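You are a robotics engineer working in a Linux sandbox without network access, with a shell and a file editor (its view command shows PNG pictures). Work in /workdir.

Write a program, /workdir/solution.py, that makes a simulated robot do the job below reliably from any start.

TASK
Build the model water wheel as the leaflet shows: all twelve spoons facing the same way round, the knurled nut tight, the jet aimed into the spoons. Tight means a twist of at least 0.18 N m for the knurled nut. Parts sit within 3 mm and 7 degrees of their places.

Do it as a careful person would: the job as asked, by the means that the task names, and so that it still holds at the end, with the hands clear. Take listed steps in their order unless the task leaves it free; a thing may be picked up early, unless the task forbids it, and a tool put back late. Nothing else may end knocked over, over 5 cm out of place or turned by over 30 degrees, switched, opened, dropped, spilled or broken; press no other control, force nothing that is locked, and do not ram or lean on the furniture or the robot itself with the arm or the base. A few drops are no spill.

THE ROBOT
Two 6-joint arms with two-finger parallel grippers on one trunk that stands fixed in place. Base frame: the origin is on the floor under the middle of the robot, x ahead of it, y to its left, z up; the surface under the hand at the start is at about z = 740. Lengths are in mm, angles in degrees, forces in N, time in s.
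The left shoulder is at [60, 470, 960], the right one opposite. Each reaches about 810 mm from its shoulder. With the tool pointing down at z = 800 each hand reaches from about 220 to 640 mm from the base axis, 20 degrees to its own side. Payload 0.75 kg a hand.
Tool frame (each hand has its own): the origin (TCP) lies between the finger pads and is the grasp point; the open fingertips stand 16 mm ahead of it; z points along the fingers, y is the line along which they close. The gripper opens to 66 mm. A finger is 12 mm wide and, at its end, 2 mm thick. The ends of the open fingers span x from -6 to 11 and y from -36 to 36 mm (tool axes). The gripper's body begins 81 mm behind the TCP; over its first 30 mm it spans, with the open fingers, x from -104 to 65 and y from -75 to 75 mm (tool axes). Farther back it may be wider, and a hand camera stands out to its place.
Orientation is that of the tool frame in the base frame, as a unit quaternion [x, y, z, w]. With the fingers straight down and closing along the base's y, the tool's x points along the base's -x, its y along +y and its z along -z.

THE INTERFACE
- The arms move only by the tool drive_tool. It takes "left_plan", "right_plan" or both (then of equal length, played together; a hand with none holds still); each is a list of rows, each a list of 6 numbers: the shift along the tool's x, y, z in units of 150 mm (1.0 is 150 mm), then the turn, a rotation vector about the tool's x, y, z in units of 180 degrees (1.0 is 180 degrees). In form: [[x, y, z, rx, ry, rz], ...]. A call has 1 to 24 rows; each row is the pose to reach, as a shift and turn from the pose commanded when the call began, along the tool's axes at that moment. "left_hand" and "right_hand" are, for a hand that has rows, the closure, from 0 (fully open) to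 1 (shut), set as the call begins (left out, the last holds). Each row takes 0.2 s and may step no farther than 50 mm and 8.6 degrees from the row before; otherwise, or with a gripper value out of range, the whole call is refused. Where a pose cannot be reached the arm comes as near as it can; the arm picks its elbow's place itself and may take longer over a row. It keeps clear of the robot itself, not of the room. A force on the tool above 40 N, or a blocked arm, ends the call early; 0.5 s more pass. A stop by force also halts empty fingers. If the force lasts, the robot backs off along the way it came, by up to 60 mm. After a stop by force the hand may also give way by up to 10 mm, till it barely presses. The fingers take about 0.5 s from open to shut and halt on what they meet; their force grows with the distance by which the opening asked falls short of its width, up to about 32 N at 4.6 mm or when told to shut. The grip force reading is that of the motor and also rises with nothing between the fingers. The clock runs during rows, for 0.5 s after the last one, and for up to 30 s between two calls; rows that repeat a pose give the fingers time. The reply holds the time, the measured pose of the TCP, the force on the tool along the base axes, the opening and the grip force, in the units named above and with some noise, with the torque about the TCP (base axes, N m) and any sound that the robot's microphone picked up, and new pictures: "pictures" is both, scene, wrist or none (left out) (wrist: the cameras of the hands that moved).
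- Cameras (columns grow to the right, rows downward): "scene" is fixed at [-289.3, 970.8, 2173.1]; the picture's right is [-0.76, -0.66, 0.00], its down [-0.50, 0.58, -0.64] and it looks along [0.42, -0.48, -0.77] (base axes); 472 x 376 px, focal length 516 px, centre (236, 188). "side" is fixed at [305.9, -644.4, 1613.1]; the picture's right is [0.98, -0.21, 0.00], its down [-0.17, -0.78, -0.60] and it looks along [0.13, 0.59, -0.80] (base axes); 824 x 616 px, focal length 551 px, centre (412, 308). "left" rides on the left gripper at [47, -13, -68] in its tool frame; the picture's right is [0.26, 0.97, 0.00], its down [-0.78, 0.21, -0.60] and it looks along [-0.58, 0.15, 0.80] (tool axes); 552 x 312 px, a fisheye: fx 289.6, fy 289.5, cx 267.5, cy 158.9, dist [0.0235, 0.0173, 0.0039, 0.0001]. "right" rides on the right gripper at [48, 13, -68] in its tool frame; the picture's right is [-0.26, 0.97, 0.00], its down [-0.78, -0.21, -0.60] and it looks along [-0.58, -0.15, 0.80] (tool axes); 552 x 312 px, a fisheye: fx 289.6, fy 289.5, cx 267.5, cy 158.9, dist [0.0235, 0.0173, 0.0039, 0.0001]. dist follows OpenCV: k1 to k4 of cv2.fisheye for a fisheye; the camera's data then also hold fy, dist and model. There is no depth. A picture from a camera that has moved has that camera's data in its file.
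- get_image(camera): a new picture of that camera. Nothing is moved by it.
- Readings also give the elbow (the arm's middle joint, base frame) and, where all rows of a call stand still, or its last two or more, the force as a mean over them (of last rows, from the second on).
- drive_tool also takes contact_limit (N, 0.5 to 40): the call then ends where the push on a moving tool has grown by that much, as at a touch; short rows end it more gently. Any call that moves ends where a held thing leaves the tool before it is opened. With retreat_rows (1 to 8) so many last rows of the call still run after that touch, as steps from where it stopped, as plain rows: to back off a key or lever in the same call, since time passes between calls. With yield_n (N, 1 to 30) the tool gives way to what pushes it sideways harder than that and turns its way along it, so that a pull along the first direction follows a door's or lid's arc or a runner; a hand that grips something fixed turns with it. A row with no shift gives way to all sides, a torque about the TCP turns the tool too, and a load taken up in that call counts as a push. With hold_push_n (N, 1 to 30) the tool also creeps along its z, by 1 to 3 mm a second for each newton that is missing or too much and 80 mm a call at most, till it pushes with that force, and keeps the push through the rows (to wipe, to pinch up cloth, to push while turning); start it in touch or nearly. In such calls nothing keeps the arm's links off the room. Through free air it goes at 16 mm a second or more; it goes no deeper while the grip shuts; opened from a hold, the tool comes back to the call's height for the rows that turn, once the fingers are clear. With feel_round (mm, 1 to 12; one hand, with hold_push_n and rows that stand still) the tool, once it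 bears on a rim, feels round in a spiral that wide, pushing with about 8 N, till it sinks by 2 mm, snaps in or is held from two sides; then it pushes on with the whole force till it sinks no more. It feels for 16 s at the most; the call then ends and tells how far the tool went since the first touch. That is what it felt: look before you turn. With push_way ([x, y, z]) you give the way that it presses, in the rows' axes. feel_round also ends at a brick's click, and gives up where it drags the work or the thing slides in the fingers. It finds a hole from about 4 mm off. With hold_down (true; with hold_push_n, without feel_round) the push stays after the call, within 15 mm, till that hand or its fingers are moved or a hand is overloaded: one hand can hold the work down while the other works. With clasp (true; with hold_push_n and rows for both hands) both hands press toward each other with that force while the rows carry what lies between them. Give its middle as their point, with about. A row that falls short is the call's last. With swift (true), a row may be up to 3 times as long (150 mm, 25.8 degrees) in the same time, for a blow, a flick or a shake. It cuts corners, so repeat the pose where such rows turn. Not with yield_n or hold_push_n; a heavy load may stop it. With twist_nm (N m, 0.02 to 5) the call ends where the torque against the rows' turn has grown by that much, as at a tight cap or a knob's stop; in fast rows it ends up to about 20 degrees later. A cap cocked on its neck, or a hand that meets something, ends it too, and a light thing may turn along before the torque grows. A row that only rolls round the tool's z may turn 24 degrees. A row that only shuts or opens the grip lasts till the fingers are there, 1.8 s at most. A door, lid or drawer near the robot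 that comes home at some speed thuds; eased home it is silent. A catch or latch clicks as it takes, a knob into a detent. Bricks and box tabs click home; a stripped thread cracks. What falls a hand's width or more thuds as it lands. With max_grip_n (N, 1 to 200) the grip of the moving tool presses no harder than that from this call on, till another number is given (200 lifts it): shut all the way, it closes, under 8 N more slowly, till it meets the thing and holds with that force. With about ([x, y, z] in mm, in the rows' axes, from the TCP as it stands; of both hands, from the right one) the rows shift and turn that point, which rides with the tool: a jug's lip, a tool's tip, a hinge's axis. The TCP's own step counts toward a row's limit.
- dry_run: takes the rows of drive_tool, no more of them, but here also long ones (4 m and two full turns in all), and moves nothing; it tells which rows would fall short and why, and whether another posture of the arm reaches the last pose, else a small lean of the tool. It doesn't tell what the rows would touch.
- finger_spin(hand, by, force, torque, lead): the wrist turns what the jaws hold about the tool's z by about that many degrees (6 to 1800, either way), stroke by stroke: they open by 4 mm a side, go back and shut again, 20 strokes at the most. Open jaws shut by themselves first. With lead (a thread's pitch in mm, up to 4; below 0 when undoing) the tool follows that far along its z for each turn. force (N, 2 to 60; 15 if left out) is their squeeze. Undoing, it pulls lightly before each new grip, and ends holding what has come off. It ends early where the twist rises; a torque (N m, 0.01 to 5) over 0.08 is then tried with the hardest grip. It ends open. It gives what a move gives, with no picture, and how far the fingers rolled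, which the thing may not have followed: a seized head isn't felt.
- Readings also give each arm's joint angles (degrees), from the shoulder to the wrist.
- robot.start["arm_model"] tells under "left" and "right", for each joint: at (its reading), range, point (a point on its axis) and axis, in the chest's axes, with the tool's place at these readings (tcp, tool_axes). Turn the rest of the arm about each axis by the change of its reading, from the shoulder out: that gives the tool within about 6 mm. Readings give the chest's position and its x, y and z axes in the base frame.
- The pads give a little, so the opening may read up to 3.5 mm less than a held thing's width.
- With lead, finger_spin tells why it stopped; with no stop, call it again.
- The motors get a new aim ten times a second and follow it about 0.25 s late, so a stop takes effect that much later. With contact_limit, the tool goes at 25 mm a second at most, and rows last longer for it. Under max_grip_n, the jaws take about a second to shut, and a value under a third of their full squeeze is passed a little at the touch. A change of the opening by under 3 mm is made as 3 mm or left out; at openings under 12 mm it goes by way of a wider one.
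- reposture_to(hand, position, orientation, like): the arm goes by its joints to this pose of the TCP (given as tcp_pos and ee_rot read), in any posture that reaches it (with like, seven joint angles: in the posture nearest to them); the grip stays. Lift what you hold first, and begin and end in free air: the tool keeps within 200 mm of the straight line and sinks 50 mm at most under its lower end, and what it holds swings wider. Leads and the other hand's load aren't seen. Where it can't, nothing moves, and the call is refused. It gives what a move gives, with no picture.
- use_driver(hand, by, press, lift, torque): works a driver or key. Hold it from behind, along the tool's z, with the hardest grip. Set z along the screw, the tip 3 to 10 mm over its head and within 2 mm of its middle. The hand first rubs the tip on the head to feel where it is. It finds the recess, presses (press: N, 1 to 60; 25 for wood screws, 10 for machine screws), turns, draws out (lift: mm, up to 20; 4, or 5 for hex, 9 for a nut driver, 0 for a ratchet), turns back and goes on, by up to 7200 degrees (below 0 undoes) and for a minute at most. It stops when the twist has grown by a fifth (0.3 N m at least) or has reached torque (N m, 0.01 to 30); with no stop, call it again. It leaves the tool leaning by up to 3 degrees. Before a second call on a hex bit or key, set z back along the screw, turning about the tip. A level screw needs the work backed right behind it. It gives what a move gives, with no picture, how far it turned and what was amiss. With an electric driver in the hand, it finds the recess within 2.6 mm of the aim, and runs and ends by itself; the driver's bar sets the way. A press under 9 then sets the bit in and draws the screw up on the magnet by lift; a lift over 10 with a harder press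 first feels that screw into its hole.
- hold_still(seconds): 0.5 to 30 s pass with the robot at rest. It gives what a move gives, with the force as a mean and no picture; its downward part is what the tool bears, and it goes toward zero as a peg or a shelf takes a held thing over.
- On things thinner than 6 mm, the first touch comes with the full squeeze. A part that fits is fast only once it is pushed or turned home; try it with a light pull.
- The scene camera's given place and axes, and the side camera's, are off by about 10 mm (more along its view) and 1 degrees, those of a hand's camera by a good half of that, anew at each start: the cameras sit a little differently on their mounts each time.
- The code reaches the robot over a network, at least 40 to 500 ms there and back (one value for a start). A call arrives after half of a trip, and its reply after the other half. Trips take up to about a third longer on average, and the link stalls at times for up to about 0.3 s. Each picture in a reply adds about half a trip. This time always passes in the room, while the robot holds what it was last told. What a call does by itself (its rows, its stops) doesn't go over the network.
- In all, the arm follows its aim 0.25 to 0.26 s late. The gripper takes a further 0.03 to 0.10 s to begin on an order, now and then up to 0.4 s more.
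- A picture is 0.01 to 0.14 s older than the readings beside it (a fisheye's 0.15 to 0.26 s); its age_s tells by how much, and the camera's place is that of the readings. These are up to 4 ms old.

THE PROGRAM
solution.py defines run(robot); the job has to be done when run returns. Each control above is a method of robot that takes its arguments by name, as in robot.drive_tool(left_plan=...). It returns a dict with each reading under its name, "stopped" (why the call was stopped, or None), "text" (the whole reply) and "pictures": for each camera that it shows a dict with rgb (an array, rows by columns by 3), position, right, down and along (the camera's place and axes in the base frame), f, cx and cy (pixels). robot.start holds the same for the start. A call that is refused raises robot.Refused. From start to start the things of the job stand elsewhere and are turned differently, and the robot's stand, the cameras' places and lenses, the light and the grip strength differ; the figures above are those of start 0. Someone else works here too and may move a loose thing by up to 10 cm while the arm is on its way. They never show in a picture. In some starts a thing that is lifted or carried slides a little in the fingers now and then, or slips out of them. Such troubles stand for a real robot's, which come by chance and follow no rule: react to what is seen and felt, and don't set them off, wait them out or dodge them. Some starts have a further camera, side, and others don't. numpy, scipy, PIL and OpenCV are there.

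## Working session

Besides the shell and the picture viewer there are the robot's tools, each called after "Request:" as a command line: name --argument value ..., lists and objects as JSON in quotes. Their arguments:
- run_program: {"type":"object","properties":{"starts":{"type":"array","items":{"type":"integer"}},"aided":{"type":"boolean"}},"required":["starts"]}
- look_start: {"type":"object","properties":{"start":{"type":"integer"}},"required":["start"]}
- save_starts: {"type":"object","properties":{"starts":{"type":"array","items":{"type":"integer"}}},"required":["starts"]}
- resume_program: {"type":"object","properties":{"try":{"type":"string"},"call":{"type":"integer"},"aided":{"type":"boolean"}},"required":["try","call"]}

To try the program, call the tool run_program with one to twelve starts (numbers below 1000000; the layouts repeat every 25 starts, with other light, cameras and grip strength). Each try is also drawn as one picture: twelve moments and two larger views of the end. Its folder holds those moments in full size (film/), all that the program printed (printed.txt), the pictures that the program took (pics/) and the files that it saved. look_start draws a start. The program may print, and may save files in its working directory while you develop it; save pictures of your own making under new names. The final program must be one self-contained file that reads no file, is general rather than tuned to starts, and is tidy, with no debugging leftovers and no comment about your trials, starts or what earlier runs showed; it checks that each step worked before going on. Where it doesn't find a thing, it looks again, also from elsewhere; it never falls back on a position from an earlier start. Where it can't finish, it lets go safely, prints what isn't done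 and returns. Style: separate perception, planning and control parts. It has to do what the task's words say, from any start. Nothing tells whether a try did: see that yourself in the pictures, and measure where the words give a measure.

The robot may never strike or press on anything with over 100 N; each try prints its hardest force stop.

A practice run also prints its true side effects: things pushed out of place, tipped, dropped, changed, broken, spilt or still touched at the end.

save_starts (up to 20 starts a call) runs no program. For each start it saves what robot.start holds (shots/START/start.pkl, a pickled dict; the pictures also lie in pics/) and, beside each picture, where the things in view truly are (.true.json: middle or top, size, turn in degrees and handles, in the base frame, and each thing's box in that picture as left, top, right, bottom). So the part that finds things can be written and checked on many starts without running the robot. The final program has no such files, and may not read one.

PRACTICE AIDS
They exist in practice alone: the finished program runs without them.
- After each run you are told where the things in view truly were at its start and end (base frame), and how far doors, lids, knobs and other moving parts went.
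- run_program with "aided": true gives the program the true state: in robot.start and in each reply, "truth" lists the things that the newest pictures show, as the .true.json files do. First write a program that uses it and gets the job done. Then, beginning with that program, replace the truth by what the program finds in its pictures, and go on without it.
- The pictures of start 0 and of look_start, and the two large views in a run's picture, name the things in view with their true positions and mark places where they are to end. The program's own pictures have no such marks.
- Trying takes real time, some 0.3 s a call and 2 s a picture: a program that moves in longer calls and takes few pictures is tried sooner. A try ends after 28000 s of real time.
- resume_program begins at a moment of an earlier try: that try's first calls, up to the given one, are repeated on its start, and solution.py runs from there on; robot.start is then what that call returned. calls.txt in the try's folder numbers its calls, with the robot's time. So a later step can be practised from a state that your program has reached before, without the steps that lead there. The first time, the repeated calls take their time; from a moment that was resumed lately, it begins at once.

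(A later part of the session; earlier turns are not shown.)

```bash
cd /workdir && cat src/58_check.py src/55_calibrate.py
```

```text
# ----------------------------------------------------------------------------------------------------------------
# Perception: checking on known things
# ----------------------------------------------------------------------------------------------------------------

POOR_MERIT = 0.55
LOOSE_SD = np.array([3, 3, 2, 5, 5, 5])
BASE_SD = np.array([3, 3, 1, 0.3, 0.3, 3])
SEATED_SD = np.array([2, 2, 2, 3, 3, 3])
HELD_SD = np.array([3, 0.3, 3, 3, 6, 1.5])
OFFERED_SD = np.array([3, 3, 3, 4, 4, 4])
AXLE_SD = np.array([1, 1, 0.3, 0.1, 0.1, 1])
NARROW, WIDE = (2.4, 1.5, 1.2), (7, 4.5, 2.4, 1.5, 1.2)

# The turn by which a part faces the wrong way, and the piece of it that tells.
TELLTALES = {SPOON: (rx(180), BOWL), NOZZLE: (rz(180), NOZZLE)}


def refit(views, thing, sd, others, guesses=(), pivot=None):
    """A known thing where the views have it. Guesses are further poses to begin from, if its own is not enough."""
    def fit(start, spreads, handicap):
        found = align(views, start, sd, spreads, others, pivot)
        found.merit = merit(views, found, others, 1.5) - handicap
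        return found

    best = best_of([fit(thing, NARROW, 0.0), fit(thing, WIDE, 0.01)])
    if best.merit < GOOD_MERIT:
        starts = sorted(map(thing.at, guesses), key=lambda start: -merit(views[-1:], start, others, 5))
        best = best_of([best] + [fit(start, WIDE, 0.04) for start in starts[:8]])
    return best


def refit_loose(views, part, scene):
    """A loose part near where it was."""
    others = scene.without(part)
    found = refit(views, part, LOOSE_SD, others)
    found.merit -= unrest(found, others)
    return found if found.merit > GOOD_MERIT + 0.15 else best_of([found, settle(views, part, others)])


def refit_either_way(views, part, sd, others):
    """A known part where the views have it, and whether they have it facing the other way."""
    found = refit(views, part, sd, others)
    if part.shape not in TELLTALES:
        return found, False
    turn, telltale = TELLTALES[part.shape]
    other = refit(views, part.at(part.pose @ turn), sd, others)
    scores = [fit.merit + edge_share(views, Thing(telltale, fit.pose), others) for fit in (found, other)]
    return (other, True) if scores[1] > scores[0] + 0.05 else (found, False)


def refit_base(views, base, scene, laden):
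    """The stand or the hub near where it was, or None. Laden, the hub is judged with what it bears, and may have spun."""
    start = (scene.laden(base) if laden else base).at(levelled(base.pose))
    others = scene.without(base, *(scene.borne_by(base) if laden else ()))
    found = refit(views, start, BASE_SD, others, [start.pose @ rz(yaw) for yaw in range(-45, 46, 5) if laden])
    last = edge_support(views[-1:], found, others, 1.5)
    return found if edge_share(views, found, others, 1.5) > 0.4 and (len(last) < 40 or last.mean() > 0.35) else None


def refit_square(views, hub, scene):
    """The pose of the hub's square end. The slots leave three ways open in which it may be turned."""
    poses = [hub.pose @ rz(360 / SLOTS * k) for k in range(3)]
    return best_of([refit(views, Thing(SQUARE, pose), AXLE_SD, scene.without(hub)) for pose in poses]).pose


def refit_held(view, shape, grip, others):
    """A part in the hand that took a view, by a grip from which it may have slid; a spoon may have rolled over."""
    pinch, pose = view.tool @ shift(PINCH - 2 * UP), view.tool @ inverse(grip.pose)
    rolls = (0, 90, 270) if shape is SPOON and abs(view.gap + 1 - grip.width) > 3 else (0,)
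    slid = [pinch @ shift(x, 0, z) @ ry(angle) @ inverse(pinch) @ pose @ rx(roll)
            for x, z, angle, roll in itertools.product((-6, 0, 6), (-4, 0, 4), range(-60, 61, 12), rolls)]
    bare = copy.copy(view)
    bare.blinds = []
    return refit([bare], Thing(shape, pose), HELD_SD, others, slid, pinch)


def deviation(shape, pose, other):
    """How far apart two poses of a shape are, in mm and in degrees. The turn of a round part about its axis is free."""
    distance = np.linalg.norm(apply(pose, shape.centre) - apply(other, shape.centre))
    if shape in (WASHER, COVER, NUT):
        return distance, angle_between(pose[:3, 2], other[:3, 2])
    return distance, np.linalg.norm(step_between(pose, other)[3:])


def sits(views, part, place, scene):
    """Whether the views show a part in a place on its base, the right way round. If so, it is moved to where it is."""
    goal = part.base.pose @ place
    found, reversed_ = refit_either_way(views, part.at(goal), SEATED_SD, scene.without(part))
    distance, angle = deviation(part.shape, found.pose, goal)
    if reversed_ or found.merit < POOR_MERIT or distance > 3.5 or angle > 7:
        return False
    part.pose = found.pose
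    return True
# ----------------------------------------------------------------------------------------------------------------
# Perception: calibration
# ----------------------------------------------------------------------------------------------------------------

FLAT_SD = np.array([20, 20, 0.05, 0.01, 0.01, 5])


def finger_blocks(view, spread, columns):
    """Matches for the ends of the hand's own fingers; they bear on the camera's place on its mount."""
    bare = copy.copy(view)
    bare.free = cv2.erode(np.ones_like(view.free), np.ones((5, 5)), borderValue=0)
    traces = [trace_edges(bare, Thing(FINGER_END, view.tool @ pose)) for pose in finger_poses(view.gap)]
    return [(match_edges(bare, trace, spread), columns, -adjoint(view.pose)) for trace in traces]


def mean_view(views):
    """The mean of views of one camera: the fingers stay sharp and all else fades."""
    view = copy.copy(views[0])
    view.rgb, view.tensors = np.mean([view.rgb for view in views], 0), {}
    return view


def calibrate_eye(survey):
    fingers, calibration = survey[-1], survey[-1].calibration
    for spread in (10, 8, 6, 4, 3, 2, 1.5):
        blocks = finger_blocks(fingers, spread, np.arange(6))
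        calibration.errors[12:] += best_step(blocks, Calibration.SD[12:], calibration.errors[12:], spread)
        fingers.locate()


def calibrate_wrist(survey):
    """Finds the errors of the wrist's joints roughly, as those with which the views agree best on the table's colours."""
    views, calibration = survey[:-1], survey[-1].calibration
    grid = np.mgrid[240:660:8, -500:500:8, TABLE + 8:TABLE + 9].reshape(3, -1).T
    grid = grid[grid[:, 1] * INWARD[calibration.side] < 100]
    colours = [cv2.GaussianBlur(view.colours(view.rgb)[..., 1:], (0, 0), 2) for view in views]

    def disagreement(errors):
        calibration.errors[3:6] = errors
        values, weights = [], []
        for view, colour in zip(views, colours):
            view.pose = calibration.tool(view.joints) @ calibration.eye
            pixels = view.pixels(grid)
            values.append(sample(colour, pixels))
            weights.append(view.shows(pixels) * unit(grid - view.place)[:, 2] ** 4)
        values, weights = np.array(values), np.array(weights)[..., None]
        mean = (values * weights).sum(0) / (weights.sum(0) + 1e-9)
        return (np.minimum(abs(values - mean), 0.2) * weights).sum() / weights.sum()

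    start = min(itertools.product((-4, 0, 4), (-4, 0, 4), [0]), key=disagreement)
    simplex = np.r_[[start], start + 2 * np.eye(3)]
    best = optimize.minimize(disagreement, start, method='Nelder-Mead', options=dict(initial_simplex=simplex, xatol=0.25))
    calibration.errors[3:6] = best.x


def calibrate_colour(survey):
    chart = Chart(survey[:-1], TABLE, np.array([[200, -600], [800, 600]]), 8.0)
    colours = chart.colours[chart.seen]
    wood = np.percentile(colours, 60, axis=0)
    for _ in range(5):
        wood = np.average(colours, 0, np.exp(-np.square((colours - wood) / [0.3, 0.1, 0.1]).sum(1)) + 1e-9)
    survey[-1].calibration.wood += wood


def calibrate(surveys, landmarks, spreads):
    """Adjusts the arms' calibrations, and the places of landmarks that lie flat on the table, to the views.

    Both are given by side. The last view of each survey is the one of its fingers.
    """
    calibrations = [views[0].calibration for views in surveys.values()]
    things = list(dict.fromkeys(itertools.chain(*landmarks.values())))
    columns = {item: 18 * k + np.arange(18) for k, item in enumerate(calibrations)}
    columns.update({item: 18 * len(calibrations) + 6 * k + np.arange(6) for k, item in enumerate(things)})
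    sd = np.r_[np.tile(Calibration.SD, len(calibrations)), np.tile(FLAT_SD, len(things))]
    for spread in spreads:
        blocks = []
        for side, (*views, fingers) in surveys.items():
            own = columns[fingers.calibration]
            blocks += 4 * finger_blocks(fingers, min(spread, 2), own[12:])
            for view in views:
                slopes = view.calibration.slopes(view.joints)
                blocks += [(match_edges(view, trace_edges(view, thing, landmarks[side], 400), spread),
                            np.r_[own, columns[thing]], np.c_[-slopes, adjoint(thing.pose)])
                           for thing in landmarks[side] if np.linalg.norm((thing.place - view.place)[:2]) < 480]
        gone = np.concatenate([item.errors for item in calibrations] + [np.zeros(6 * len(things))])
        step = best_step(blocks, sd, gone, spread)
        for item in calibrations:
            item.errors += step[columns[item]]
        for thing in things:
            moved = thing.pose @ nudge(step[columns[thing]])
            thing.pose = shift(*moved[:2, 3], TABLE) @ rz(heading(moved[:2, 0]))
        for view in itertools.chain(*surveys.values()):
            view.locate()


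def mismatch(surveys, mats):
    """The move that lays what the right arm has seen on what the left has seen, judged by each other's mats."""
    middle = (mats[LEFT].place + mats[RIGHT].place) / 2
    moves = level_moves(middle, range(-36, 37, 4), range(-36, 37, 4), (-3, -1.5, 0, 1.5, 3))
    scores = sum(edge_scores(best_views(surveys[side][:-1], (middle + mat.place) / 2, 5), mat, poses)
                 for side, mat, poses in ((LEFT, mats[RIGHT], moves), (RIGHT, mats[LEFT], np.linalg.inv(moves))))
    return moves[scores.argmax()]


def read_surveys(views):
    """Calibrates both arms by their surveys. Returns the rack, the tray, the stand and the leaflet."""
    surveys, mats, stands = {}, {}, {}
    for side, shape in ((LEFT, RACK), (RIGHT, TRAY)):
        own = [view for view in views if view.calibration.side == side]
        surveys[side] = own + [mean_view(own)]
        for step in (calibrate_eye, calibrate_wrist, calibrate_colour):
            step(surveys[side])
            for view in surveys[side]:
                view.locate()
        mats[side] = find_landmark(own, shape, np.array([[150, -330], [800, 330]]) - [0, 300 * INWARD[side]])
        stands[side] = find_landmark(own, STAND, [[150, -350], [800, 300]])
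        calibrate({side: surveys[side]}, {side: [mats[side], stands[side]]}, (6, 4, 3, 2))
    move = mismatch(surveys, mats)
    errors = surveys[RIGHT][0].calibration.errors
    errors[0] += heading(move[:2, 0])
    errors[6:9] += apply(move, SHOULDERS[RIGHT]) - SHOULDERS[RIGHT]
    for thing in (mats[RIGHT], stands[RIGHT]):
        thing.pose = move @ thing.pose
    for view in surveys[RIGHT]:
        view.locate()
    calibrate(surveys, {side: [*mats.values(), stands[side]] for side in surveys}, (5, 4, 3, 2, 1.5, 1.2))
    return *mats.values(), stands[views[-1].calibration.side], find_leaflet(views, *mats.values())
```

```bash
cd /workdir && cat src/80_job.py
```

```text
# ----------------------------------------------------------------------------------------------------------------
# The job
# ----------------------------------------------------------------------------------------------------------------

ATTEMPTS = 10
TIGHT_TWIST, MOST_TURNS = 0.25, 7


class Job:
    """The steps of the leaflet. Each is checked, and tried again if it did not work."""

    def __init__(self, robot):
        self.crew = Crew(robot)
        self.arms, self.scene, self.planner = self.crew.arms, self.crew.scene, self.crew.planner
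        self.missing, self.stand_home = {}, None

    def steps(self):
        def fitting(shape):
            return f'fit the {shape.name}', partial(self.fit, shape, 1)

        spoons = [(f'fit spoon {count}', partial(self.fit, SPOON, count)) for count in range(1, SLOTS + 1)]
        return [('find the parts', self.find_parts), ('set the stand within reach', self.set_stand), fitting(WASHER),
                fitting(HUB), *spoons, ('check the spoons', self.check_spoons), fitting(COVER), fitting(NUT),
                ('tighten the nut', self.tighten), fitting(PULLEY), fitting(NOZZLE),
                ('take the hands away', self.clear_hands)]

    def persist(self, name, step):
        """Returns whether the step was done in the end."""
        trouble = None
        for attempt in range(ATTEMPTS):
            try:
                if trouble:
                    self.recover(trouble, afresh=attempt % 3 == 0)
                step()
                return True
            except Trouble as error:
                print(f'{name}: {error}')
                trouble = error
        return False

    def recover(self, trouble, afresh):
        """Frees the hands, and brings the scene up to date after some trouble. Afresh, a load is put down."""
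        for arm in self.arms.values():
            if arm.load is not None and arm.gap < EMPTY_GAP:
                self.missing[arm.load.shape] = np.r_[arm.held()[0].centre[:2], TABLE + 20]
                arm.load = arm.grip = None
        for arm in self.arms.values():
            self.crew.withdraw(arm)
        if isinstance(trouble, Astray):
            if trouble.thing.base is None and trouble.thing.shape is not STAND:
                self.missing[trouble.thing.shape] = trouble.thing.centre
                self.scene.things[:] = self.scene.without(trouble.thing)
            else:
                self.find_stand()
        for arm in self.arms.values():
            if arm.load is not None and (afresh or arm.load.merit < POOR_MERIT):
                self.crew.put_down(arm)

    def free_arm(self, point):
        """The empty hand that is nearest to a point, with the other out of its way."""
        arm = min((arm for arm in self.arms.values() if arm.load is None),
                  key=lambda arm: np.linalg.norm(point - SHOULDERS[arm.side]))
        self.crew.park(arm.mate)
        return arm

    def survey(self):
        for arm in self.arms.values():
            if arm.gap < FULL_GAP - 3:
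                arm.set_gap(FULL_GAP)
        return self.crew.survey(self.arms[RIGHT]) + self.crew.survey(self.arms[LEFT])

    def find_parts(self):
        views = self.survey()
        self.scene.furnish(*read_surveys(views))
        self.stand_home = self.base_for(NOZZLE).place.copy()
        for shape in LOOKS:
            self.scene.things += find(views, shape, self.scene, SLOTS if shape is SPOON else 1)

    def set_stand(self):
        """Draws the stand a little nearer, if the hands could hardly get at its socket where it is."""
        stand = self.base_for(NOZZLE)
        if self.planner.stand_shift(stand, self.stand_home) is not None:
            arm = self.free_arm(stand.place)
            self.look_at_base(arm, WASHER)
            move = self.planner.stand_shift(stand, self.stand_home)
            if move is not None:
                self.crew.draw_stand(arm, stand, move)
                self.look_at_base(arm, WASHER)

    def find_stand(self):
        stand = self.scene.all(STAND)[0]
        point = stand.place + 60 * UP
        views = self.crew.inspect(self.free_arm(point), point, 4, 240)
        self.scene.move(stand, find_landmark(views, STAND, stand.place[:2] + [[-260], [260]]).pose)
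        self.stand_home = stand.place.copy()

    def search(self, shape, views, bounds=None):
        """Adds a part of a shape to the scene, if the views show one on the table or on the stand."""
        for raised in (0, 25, 50):
            found = find(views, shape, self.scene, 1, bounds, raised)
            self.scene.things += found
            if found:
                return True
        return False

    def search_near(self, shape, point):
        arm, views = self.free_arm(point), []
        for height, reach in ((180, 140), (270, 240)):
            views += self.crew.inspect(arm, point, 3, height)
            if self.search(shape, views, point[:2] + [[-reach], [reach]]):
                return

    def base_for(self, shape):
        return self.scene.all(seat_of(shape).base)[0]

    def free_places(self, shape):
        """For each pose of a shape's seat, whether no part is in it."""
        places = (self.base_for(shape).pose @ seat_of(shape).poses)[:, :3, 3]
        return np.array([all(np.linalg.norm(place - part.place) > 8 for part in self.scene.seated(shape)) for place in places])

    def choose(self, shape):
        """A loose part of a shape, and its way. It is looked for where it went missing, or else everywhere."""
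        if shape in self.missing:
            self.search_near(shape, self.missing.pop(shape))
        if not self.scene.loose(shape) and not self.search(shape, self.survey()):
            raise Trouble(f'no {shape.name} is to be seen')
        for part in self.planner.in_turn(self.scene.loose(shape)):
            way = self.planner.way_from_table(part, self.base_for(shape).pose @ seat_of(shape).poses)
            if way:
                return part, way
        part = self.scene.loose(shape)[0]
        self.crew.check_part(part, self.crew.inspect(self.free_arm(part.centre), part.centre, 3))
        raise Trouble(f'the hands cannot get at the {shape.name}')

    def fetch(self, shape):
        """Takes up a part. Returns the views of its base that were taken for it."""
        part, way = self.choose(shape)
        base, poses, last = self.base_for(shape), seat_of(shape).poses, way.holds[-1]
        turned_ = shape is SPOON and self.turn_wheel_to(last)
        base_views = []
        if turned_ or shape is not SPOON or not self.scene.seated(SPOON):
            base_views = self.look_at_base(self.arms[last.side], shape)
        arm, goals = self.arms[way.holds[0].side], base.pose @ poses[self.free_places(shape)]
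        for _ in OTHER:
            self.crew.park(arm.mate)
            views = self.crew.inspect(arm, part.centre, 2)
            self.crew.check_part(part, views)
            way = self.planner.way_from_table(part, goals, [arm.side])
            if way:
                self.crew.take(arm, part, way.holds[0], views)
                return base_views
            arm = arm.mate
            if not self.planner.way_from_table(part, goals, [arm.side]):
                break
        raise Trouble(f'the hands cannot get at the {shape.name}')

    def turn_wheel_to(self, hold):
        """Turns the wheel till a hold can get at a free slot. Returns whether it had to be turned."""
        hub = self.base_for(SPOON)
        for count in range(4):
            turn = self.planner.wheel_turn(hold, hub.pose @ seat_of(SPOON).poses, self.free_places(SPOON))
            if not turn:
                break
            self.crew.turn_wheel(hub, turn * 360 // SLOTS)
        return count > 0

    def look_at_base(self, arm, shape):
        """Brings the place of a shape's seat up to date. Returns the views that were taken."""
        base, seat = self.base_for(shape), seat_of(shape)
        self.crew.park(arm.mate)
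        views = self.crew.inspect(arm, apply(base.pose, seat.poses[:, :3, 3].mean(0) + seat.entry / 2 * UP), 2)
        self.crew.check_base(base, views)
        if shape is PULLEY:
            base.pose = refit_square(views, base, self.scene)
        return views

    def carrier(self):
        return next((arm for arm in self.arms.values() if arm.load is not None), None)

    def fit(self, shape, count):
        """Sees to it that so many parts of a shape are in their places."""
        while len(self.scene.seated(shape)) < count:
            if self.carrier():
                self.crew.check_load(self.carrier(), self.carrier().look())
            base_views = [] if self.carrier() else self.fetch(shape)
            base, places = self.base_for(shape), seat_of(shape).poses[self.free_places(shape)]
            for _ in range(5):
                arm = self.carrier()
                grip = arm.grip._replace(pose=inverse(arm.load.pose))
                way = self.planner.way_from_hand(arm.side, shape, grip, base.pose @ places)
                if way is None:
                    self.crew.put_down(arm)
                    raise Trouble(f'the {shape.name} has to be taken anew')
                if len(way.holds) == 1:
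                    break
                self.crew.pass_over(arm, way.holds[1])
            else:
                raise Trouble(f'the {shape.name} still lies wrongly in the hand')
            self.crew.park(arm.mate)
            place = places[self.planner.nearest_goal(arm.side, arm.joints, shape, grip, base.pose @ places)]
            self.crew.seat(arm, base, place, [view for view in base_views if view.calibration is arm.calibration])
            view = self.crew.release(arm, arm.grip.gap, picture=True)
            self.scene.things.append(Thing(shape, base.pose @ place, base))
            self.check_seated(arm, self.scene.things[-1], place, view)

    def check_seated(self, arm, part, place, view):
        """Checks that a part is in its place, from more sides if one view does not show it. If not, it is loose."""
        base = part.base
        if not sits([view], part, place, self.scene):
            views = self.crew.inspect(arm, part.centre, 2)
            self.crew.check_base(base, views)
            if not sits(views, part, place, self.scene):
                part.base = None
                self.crew.check_part(part, views)
                raise Trouble(f'the {part.shape.name} is not in its place')

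    def check_spoons(self):
        """Looks the wheel over; spoons that are not in their slots are fitted again."""
        self.fit(SPOON, SLOTS)
        hub = self.base_for(SPOON)
        views = self.crew.inspect(self.free_arm(hub.centre), hub.centre, 4, 190)
        self.crew.check_base(hub, views)
        slots = seat_of(SPOON).poses
        for spoon in self.scene.seated(SPOON):
            if not sits(views, spoon, min(slots, key=lambda slot: deviation(SPOON, hub.pose @ slot, spoon.pose)), self.scene):
                spoon.base = None
        if len(self.scene.seated(SPOON)) < SLOTS:
            raise Trouble('a spoon is not in its slot')

    def tighten(self):
        """One hand holds the wheel by a spoon, and the other turns the nut till both feel the twist."""
        hub, nut = self.base_for(NUT), self.scene.seated(NUT)[0]
        plan = self.planner.tightening(nut)
        if plan is None:
            raise Trouble('the hands cannot both get at the wheel')
        stroke, spoon, grip = plan
        arm = self.arms[stroke.side]
        self.look_at_base(arm.mate, NUT)
        arm.mate.set_gap(grip.gap)
        self.crew.move(arm.mate, backed(spoon.pose @ grip.pose))
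        self.crew.reach(arm.mate, spoon.pose @ grip.pose)
        self.crew.shut(arm.mate, grip)
        self.crew.check_base(hub, self.crew.inspect(arm, nut.place, 2, 130))

        def tools():
            return [shift(nut.place) @ rz(turn) @ stroke.grip.pose for turn in stroke.headings]

        arm.set_gap(stroke.grip.gap)
        self.crew.move(arm, backed(tools()[0]))
        self.crew.reach(arm, tools()[0])
        twists, idle, sweep = [], 0, np.ptp(stroke.headings)
        for _ in range(MOST_TURNS * 360 // sweep):
            self.crew.shut(arm, stroke.grip, GENTLE_SQUEEZE + 3 * max(idle // 180 - 1, 0))
            tight = self.turn_nut(arm, tools(), nut.place, twists)
            arm.set_gap(stroke.grip.gap)
            if tight:
                gap = self.check_nut(nut, arm.go_straight(backed(arm.pose), pace=5, picture=True), 0)
                break
            gap = self.check_nut(nut, arm.go_along(tools()[::-1], picture=True), PITCH * sweep / 360)
            idle += sweep * (gap < 0.8)
        self.crew.release(arm.mate, grip.gap)
        if not tight or gap > 2:
            raise Trouble('the nut is not tight on the cover')

    def turn_nut(self, arm, tools, centre, twists):
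        """Makes one stroke, a little at a time, and notes the twists. It ends when the nut has felt tight twice."""
        for first in range(1, len(tools), 4):
            arm.go_along([shift(-0.7 * UP) @ tool for tool in tools[first:first + 4]], free=False)
            both = arm.twist_about(centre), -arm.mate.twist_about(centre)
            twists.append(min(np.mean(both), min(both) + 0.06))
            if len(twists) > 1 and min(twists[-2:]) > TIGHT_TWIST:
                return True
        return False

    def check_nut(self, nut, view, sunk):
        """Sees where the nut is after it should have sunk by so much. Returns how far it is above the cover."""
        hub, lowest = nut.base, DRUM_TOP + COVER_TOP + NUT_HEIGHT / 2
        nut.pose = hub.pose @ shift(0, 0, max(apply(inverse(hub.pose), nut.place)[2] - sunk, lowest))
        laden, others = self.scene.laden(hub), self.scene.without(hub, *self.scene.borne_by(hub))
        self.scene.move(hub, align([view], laden, AXLE_SD, NARROW, others).pose)
        nut.pose = refit([view], nut, np.array([0.3, 0.3, 1.5, 0.3, 0.3, 0.3]), self.scene.things).pose
        return apply(inverse(hub.pose), nut.place)[2] - lowest

    def clear_hands(self):
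        for arm in self.arms.values():
            if arm.load is not None:
                self.crew.put_down(arm)
        for arm in self.arms.values():
            self.crew.park(arm)


def run(robot):
    job = Job(robot)
    steps = job.steps()
    for index, (name, step) in enumerate(steps):
        if not job.persist(name, step):
            print('Not done:', ', '.join(name for name, _ in steps[index:-1]))
            job.persist(*steps[-1])
            return
    print('The water wheel is built.')
```

```bash
cd /workdir && cat src/75_crew.py src/70_arm.py
```

```text
# ----------------------------------------------------------------------------------------------------------------
# Control: what the two arms do with parts
# ----------------------------------------------------------------------------------------------------------------

EMPTY_GAP = 2.5
GENTLE_SQUEEZE, FULL_SQUEEZE = 10, 200


class Crew:
    """Both arms, and what they know of the scene."""

    def __init__(self, robot):
        self.arms = {side: Arm(robot, side) for side in OTHER}
        for side, arm in self.arms.items():
            arm.mate = self.arms[OTHER[side]]
        self.scene = Scene()
        self.planner = Planner(self.scene, {side: arm.calibration for side, arm in self.arms.items()})

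    def obstacles(self, arm):
        return self.scene.things + arm.mate.things()

    def move(self, arm, pose, picture=False):
        """Goes to a pose through free air."""
        if not arm.sure:
            arm.rebase()
        goal = arm.calibration.joints(pose)
        route = plan_route(self.scene, arm, goal, self.obstacles(arm)) if joint_room(goal) > -1 else None
        if route is None:
            raise Trouble(f'the {arm.side} arm finds no free way')
        return arm.go_by(route, picture)

    def park(self, arm):
        pose = shift(330, -450 * INWARD[arm.side], 980) @ pointing(0, 0, 0)
        if np.linalg.norm((arm.pose - pose)[:3, 3]) > 30:
            self.move(arm, pose)

    def survey(self, arm):
        self.park(arm.mate)
        return [self.move(arm, pose, picture=True) for pose in survey_poses(arm.calibration)]

    def inspect(self, arm, point, count, height=150):
        """Views of a point from different sides."""
        if arm.load is None and arm.gap < FULL_GAP - 3:
            arm.set_gap(FULL_GAP)
        poses = viewpoints(self.scene, arm, point, height, count, self.obstacles(arm))
        if not poses:
            raise Trouble(f'the {arm.side} arm finds no place to look from')
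        return [self.move(arm, pose, picture=True) for pose in poses]

    def check_base(self, base, views, laden=True):
        """Moves the stand or the hub to where the views have it."""
        found = refit_base(views, base, self.scene, laden and base.shape is HUB)
        if found is None:
            raise Astray(base, f'the {base.shape.name} is not where it was')
        self.scene.move(base, found.pose)

    def check_part(self, part, views):
        """Moves a loose part to where the views have it."""
        found = refit_loose(views, part, self.scene)
        if min(found.merit, merit(views[-1:], found, self.scene.without(part), 2) + 0.2) < FAIR_MERIT:
            raise Astray(part, f'the {part.shape.name} is not where it was')
        part.pose = found.pose

    def check_load(self, arm, view):
        """Sees how a part lies in the hand. Returns whether that is still as its grip has it."""
        shape = arm.load.shape
        if arm.gap < EMPTY_GAP:
            raise Trouble(f'the {shape.name} is not in the hand')
        found = refit_held(view, shape, arm.grip, self.obstacles(arm))
        arm.load.merit = found.merit
        if found.merit < POOR_MERIT:
            raise Trouble(f'the {shape.name} cannot be made out in the hand')
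        arm.load.pose = inverse(view.tool) @ found.pose
        distance, angle = deviation(shape, arm.load.pose, inverse(arm.grip.pose))
        if distance < 4.5 and angle < 9:
            return True
        width = arm.grip.width if abs(arm.gap - arm.grip.width) < 5 else round(arm.gap)
        arm.grip = Grip(inverse(arm.load.pose), width, opening_for(width), 0.0)
        return False

    def reach(self, arm, goal):
        """Brings the open fingers from their stand-off to a pose."""
        arm.go_straight(backed(goal, 0.3))
        arm.go_straight(goal, pace=3)
        for _ in range(2):
            if np.linalg.norm(step_between(arm.pose, goal)[:3]) > 0.9:
                arm.go_straight(goal, free=False)
        if np.linalg.norm(step_between(arm.pose, goal)[:3]) > 4:
            raise Trouble(f'something is in the way of the {arm.side} hand')

    def shut(self, arm, grip, squeeze=FULL_SQUEEZE):
        arm.set_gap(0, max_grip_n=squeeze)
        if arm.gap < max(EMPTY_GAP, grip.width - 10):
            raise Trouble(f'the {arm.side} hand did not get hold')

    def grasp(self, arm, part, hold):
        self.reach(arm, arrival(part, hold))
        self.shut(arm, hold.grip)
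        arm.load, arm.grip = Thing(part.shape, inverse(hold.grip.pose)), hold.grip

    def release(self, arm, gap, picture=False):
        arm.load = arm.grip = None
        arm.set_gap(gap, max_grip_n=FULL_SQUEEZE)
        return arm.go_straight(backed(arm.pose), pace=5, picture=picture)

    def withdraw(self, arm):
        """Takes an empty hand back from what it is close to."""
        if arm.load is None and self.scene.room(apply(arm.pose, arm.points()), self.obstacles(arm)).min() < ROUTE_ROOM:
            self.release(arm, opening_for(arm.gap) if arm.closure == 1 else arm.gap)

    def take(self, arm, part, hold, views):
        """Takes up a loose part, of which there are some views."""
        arm.set_gap(hold.grip.gap)
        self.check_part(part, views + [self.move(arm, backed(arrival(part, hold)), picture=True)])
        if np.linalg.norm(step_between(arm.pose, backed(arrival(part, hold))) / [1, 1, 1, 2, 2, 2]) > 8:
            raise Trouble(f'the {part.shape.name} lies otherwise than it seemed')
        self.grasp(arm, part, hold)
        self.scene.things.remove(part)
        self.check_load(arm, arm.go_straight(shift(0, 0, LIFT) @ arm.pose, pace=5, picture=True))

    def pass_over(self, giver, hold):
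        """Hands the load to the other arm, and gets out of its way; unless that sees it facing the other way."""
        taker, shape = giver.mate, giver.load.shape
        taker.set_gap(min(hold.grip.gap + 16, FULL_GAP))
        if not self.check_load(giver, self.move(giver, hold.meeting @ inverse(giver.load.pose), picture=True)):
            raise Trouble(f'the {shape.name} has slid in the hand')
        part = giver.held()[0]
        views = [self.move(taker, backed(arrival(part, hold), 2), picture=True)]
        views[0].blinds = hand_things(giver.pose, giver.gap)
        part, reversed_ = refit_either_way(views, part, OFFERED_SD, ())
        if reversed_ and part.merit > FAIR_MERIT:
            giver.load.pose = giver.load.pose @ TELLTALES[shape][0]
            giver.grip = giver.grip._replace(pose=inverse(giver.load.pose))
            return
        taker.set_gap(hold.grip.gap)
        views.append(taker.go_straight(backed(arrival(part, hold)), picture=True))
        views[1].blinds = views[0].blinds
        part = refit(views, part, SEATED_SD, ())
        if part.merit < FAIR_MERIT:
            raise Trouble(f'the {taker.side} hand cannot make out the {shape.name}')
        self.grasp(taker, part, hold)
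        self.release(giver, giver.grip.gap)
        self.park(giver)
        self.check_load(taker, taker.look())

    def lower(self, arm, goal, entry):
        """Lowers the load from just over its entry to a pose, wriggling where it catches. Returns if it got there."""
        def tool(height, x=0.0, y=0.0):
            return shift(x, y, height) @ goal @ rz(4 * x * y / max(np.hypot(x, y), 0.1)) @ inverse(arm.load.pose)

        def above(height):
            return (arm.pose @ arm.load.pose - goal)[2, 3] > height

        arm.go_straight(tool(entry + 2), pace=2)
        for height in np.linspace(entry - 4, -2, int(entry / 9) + 2):
            arm.go_straight(tool(height), pace=2, free=False)
            least = max(height + 2.5, 1.8)
            for radius in (0.8, 1.5, 2.2):
                if above(least):
                    arm.go_along([tool(height, *point) for point in circle(radius, 12)] + [tool(height)], free=False)
            if above(least):
                return False
        return True

    def seat(self, arm, base, place, views):
        """Puts the load down into a place on the base, of which there are some views, and keeps hold of it."""
        shape, entry = arm.load.shape, seat_of(arm.load.shape).entry

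        def tool(height):
            return shift(0, 0, height) @ base.pose @ place @ inverse(arm.load.pose)

        for height, go in ((HOVER, partial(self.move, arm)), (5, partial(arm.go_straight, pace=3))):
            views = views + [go(tool(entry + height), picture=True)]
            if not self.check_load(arm, views[-1]):
                raise Trouble(f'the {shape.name} has slid in the hand')
            self.check_base(base, views, laden=shape is not SPOON)
        try:
            if not self.lower(arm, base.pose @ place, entry):
                raise Trouble(f'the {shape.name} does not go into its place')
        except Trouble:
            rise = (tool(entry + HOVER) - arm.pose)[2, 3]
            arm.go_straight(shift(0, 0, rise) @ arm.pose, pace=4, free=False)
            raise

    def put_down(self, arm):
        """Lays the load on a free spot, and leaves it to the scene."""
        pose = self.planner.resting_pose(arm.side, arm.load, arm.points())
        if pose is None:
            raise Trouble(f'there is no room to put the {arm.load.shape.name} down')
        self.move(arm, shift(0, 0, 40) @ pose)
        for height in range(32, -9, -4):
            arm.go_straight(shift(0, 0, height) @ pose, pace=2, free=False)
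            if (arm.pose - pose)[2, 3] > height + 3:
                break
        part = arm.held()[0]
        self.release(arm, arm.grip.gap)
        self.scene.things.append(part)

    def turn_wheel(self, hub, angle):
        """Turns the wheel by its sleeve, anticlockwise by an angle or by as much of it as one stroke allows."""
        things = self.scene.without(hub)
        strokes = [self.planner.stroke(side, SLEEVE_GRIPS, hub.pose, things, abs(angle)) for side in OTHER]
        if not any(strokes):
            raise Trouble('no hand can turn the wheel')
        stroke = min(filter(None, strokes), key=lambda item: item.cost)
        arm, headings = self.arms[stroke.side], stroke.headings[::-1 if angle > 0 else 1]
        self.park(arm.mate)
        before = hub.pose
        self.check_base(hub, self.inspect(arm, hub.centre, 2))
        frame = shift(hub.place) @ shift(-before[:3, 3]) @ before
        tools = [frame @ rz(turn) @ stroke.grip.pose for turn in headings]
        arm.set_gap(stroke.grip.gap)
        self.move(arm, backed(tools[0]))
        self.reach(arm, tools[0])
        self.shut(arm, stroke.grip, GENTLE_SQUEEZE)
        arm.go_along(tools[1:], free=False)
        self.scene.move(hub, hub.pose @ rz(headings[-1] - headings[0]))
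        self.release(arm, stroke.grip.gap)

    def draw_stand(self, arm, stand, move):
        """Slides the bare stand by its axle."""
        grip = AXLE_GRIPS[self.planner.pick_costs(arm.side, stand, AXLE_GRIPS).argmin()]
        arm.set_gap(grip.gap)
        self.move(arm, backed(stand.pose @ grip.pose))
        self.reach(arm, stand.pose @ grip.pose)
        self.shut(arm, grip)
        start = aim = arm.pose
        for _ in range(4):
            rest = (move - (arm.pose - start)[:3, 3]) * [1, 1, 0]
            if np.linalg.norm(rest) > 3:
                aim = shift(0.9 * rest) @ aim
                arm.go_straight(aim, pace=2, free=False)
        arm.go_straight(arm.pose, free=False)
        stand.pose = shift((arm.pose - start)[:3, 3] * [1, 1, 0]) @ stand.pose
        self.release(arm, grip.gap)
# ----------------------------------------------------------------------------------------------------------------
# Control
# ----------------------------------------------------------------------------------------------------------------

ROW_UNITS = np.array([150.0, 150.0, 150.0, 180.0, 180.0, 180.0])
MOST_ROWS = 24


class Arm:
    """Leads one arm, with allowance for the sag and the friction of its joints.

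    mate is the other arm. load is what the hand holds, in the tool's frame, and grip is the grip by which it does.
    """

    def __init__(self, robot, side):
        self.robot, self.side = robot, side
        self.read(robot.start)
        picture = robot.start['pictures'][side]
        camera = shift(picture['position'])
        camera[:3, :3] = Rotation.from_matrix(np.c_[picture['right'], picture['down'], picture['along']]).as_matrix()
        self.calibration = Calibration(side, inverse(self.reading) @ camera)
        self.command, self.sure = self.reading, False
        self.trims = np.zeros((2, 6))
        self.closure = 0.0
        self.mate = self.load = self.grip = None

    def read(self, reply):
        self.reading = shift(reply[self.side + '_tcp_pos'])
        self.reading[:3, :3] = Rotation.from_quat(reply[self.side + '_ee_rot']).as_matrix()
        self.joints = solve_joints(self.side, self.reading)
        self.gap = reply[self.side + '_finger_gap']
        self.force = np.array(reply[self.side + '_contact_force'])
        self.torque = np.array(reply[self.side + '_ft_torque'])

    def ask(self, control, **arguments):
        try:
            reply = control(**arguments)
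        except self.robot.Refused as refusal:
            raise Trouble(f'the robot refused a move of the {self.side} arm: {refusal}') from refusal
        self.read(reply)
        self.mate.read(reply)
        return reply

    @property
    def pose(self):
        return self.calibration.tool(self.joints)

    def twist_about(self, point):
        """The torque (N m) on the hand about the upright axis through a point."""
        return (self.torque + cross(self.pose[:3, 3] - point, self.force) / 1000)[2]

    def points(self):
        """Points of the hand and of what it holds, in the tool's frame."""
        points = hand_points(self.gap)
        return points if self.load is None else np.r_[points, apply(self.load.pose, self.load.shape.outline)]

    def held(self):
        return [] if self.load is None else [Thing(self.load.shape, self.pose @ self.load.pose)]

    def things(self):
        """The arm and what it holds, as things to keep clear of."""
        frames = self.calibration.frames(self.joints)
        return hand_things(frames[-1], self.gap) + [Thing(ARM_LINK, frames[3] @ shift(0, 0, -FOREARM))] + self.held()

    def band(self, joints):
        return np.array(sag_and_friction(self.side, joints, 0.0 if self.load is None else self.load.shape.mass)) + self.trims

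    def rebase(self):
        """Commands the pose at which the arm stands, so that the command is known. Only in free air."""
        joints = self.joints - self.band(self.joints)[0]
        pose, sign = tool_pose(self.side, joints), INWARD[self.side]
        like = np.insert(joints * [sign, 1, 1, sign, 1, sign], 2, 0.0)
        self.ask(self.robot.reposture_to, hand=self.side, position=pose[:3, 3].tolist(), like=like.tolist(),
                 orientation=Rotation.from_matrix(pose[:3, :3]).as_quat().tolist())
        self.command, self.sure = pose, True

    def play(self, poses, **options):
        """Commands poses, one to a row, with more rows between those that are too far apart."""
        rows, before = [], self.command
        for pose in poses:
            step = step_between(before, pose)
            rows += poses_between(before, pose, int(max(np.linalg.norm(step[:3]) / 47, np.linalg.norm(step[3:]) / 8.3)) + 1)
            before = pose
        *firsts, last = np.array_split(rows, -(-len(rows) // MOST_ROWS))
        for part in firsts:
            self.call(part)
        return self.call(last, **options)

    def call(self, rows, **options):
        plan = [(step_between(self.command, row) / ROW_UNITS).tolist() for row in rows]
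        reply = self.ask(self.robot.drive_tool, **{self.side + '_plan': plan, self.side + '_hand': self.closure}, **options)
        self.command = rows[-1]
        if reply['stopped']:
            self.command, self.sure = self.reading, False
            raise Trouble(f'the {self.side} arm was stopped: {reply["stopped"]}')
        return reply

    def follow(self, aims, free=True, picture=False):
        """Leads the joints through aims, one to a row, and lets them come to rest. It learns from free moves."""
        commands, before, push = [], self.joints, np.zeros(6)
        for aim in aims:
            push = np.clip(push + (aim - before) / 0.02, -1, 1)
            sag, friction = self.band(aim)
            commands.append(aim - sag + push * friction)
            before = aim
        commands += [commands[-1]] * 2 + [aims[-1] - sag]
        reply = self.play([tool_pose(self.side, joints) for joints in commands], pictures='wrist' if picture else 'none')
        if free:
            miss = np.clip(self.joints - aims[-1], -0.3, 0.3) * (abs(push) == 1)
            self.trims += 0.12 * np.array([miss, -miss * push])
        return self.view_of(reply) if picture else None

    def go_by(self, route, picture=False):
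        """Goes through free air, straight in the joints from one end of a leg to the next."""
        aims, before = [], self.joints
        for joints in route:
            length = travel(before, joints)
            if length > 1 or joints is route[-1]:
                turn = np.linalg.norm(step_between(tool_pose(self.side, before), tool_pose(self.side, joints))[3:])
                count = int(max(length / 34, turn / 7, abs(joints - before).max() / 7.5)) + 2
                shares = np.interp(np.arange(1, count + 1), [0, 1, count - 1, count], [0, 0.5, count - 1.5, count - 1]) / (count - 1)
                aims += list(before + np.outer(shares, joints - before))
                before = joints
        return self.follow(aims, picture=picture)

    def go_along(self, poses, free=True, picture=False):
        """Leads the tool through poses, one to a row."""
        aims = np.array([self.calibration.joints(pose) for pose in poses])
        if joint_room(aims).min() < -2:
            raise Trouble(f'the {self.side} arm cannot reach that')
        return self.follow([self.joints + 0.02 * np.clip((aims[0] - self.joints) / 0.02, -1, 1), *aims], free, picture)

    def go_straight(self, pose, pace=8.0, free=True, picture=False):
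        """Goes to a pose in a straight line, by so many mm a row."""
        step = step_between(self.pose, pose)
        count = int(max(np.linalg.norm(step[:3]), 3 * np.linalg.norm(step[3:])) / pace) + 1
        return self.go_along(poses_between(self.pose, pose, count), free, picture)

    def set_gap(self, gap, **options):
        self.closure = float(np.clip(1 - gap / FULL_GAP, 0, 1))
        self.call([self.command] * 2, **options)

    def view_of(self, reply):
        view = View(reply['pictures'][self.side], self.calibration, self.joints, self.gap)
        view.blinds = self.held() + self.mate.things()
        return view

    def look(self):
        self.ask(self.robot.hold_still, seconds=0.5)
        return self.view_of(self.robot.get_image(camera=self.side))
```

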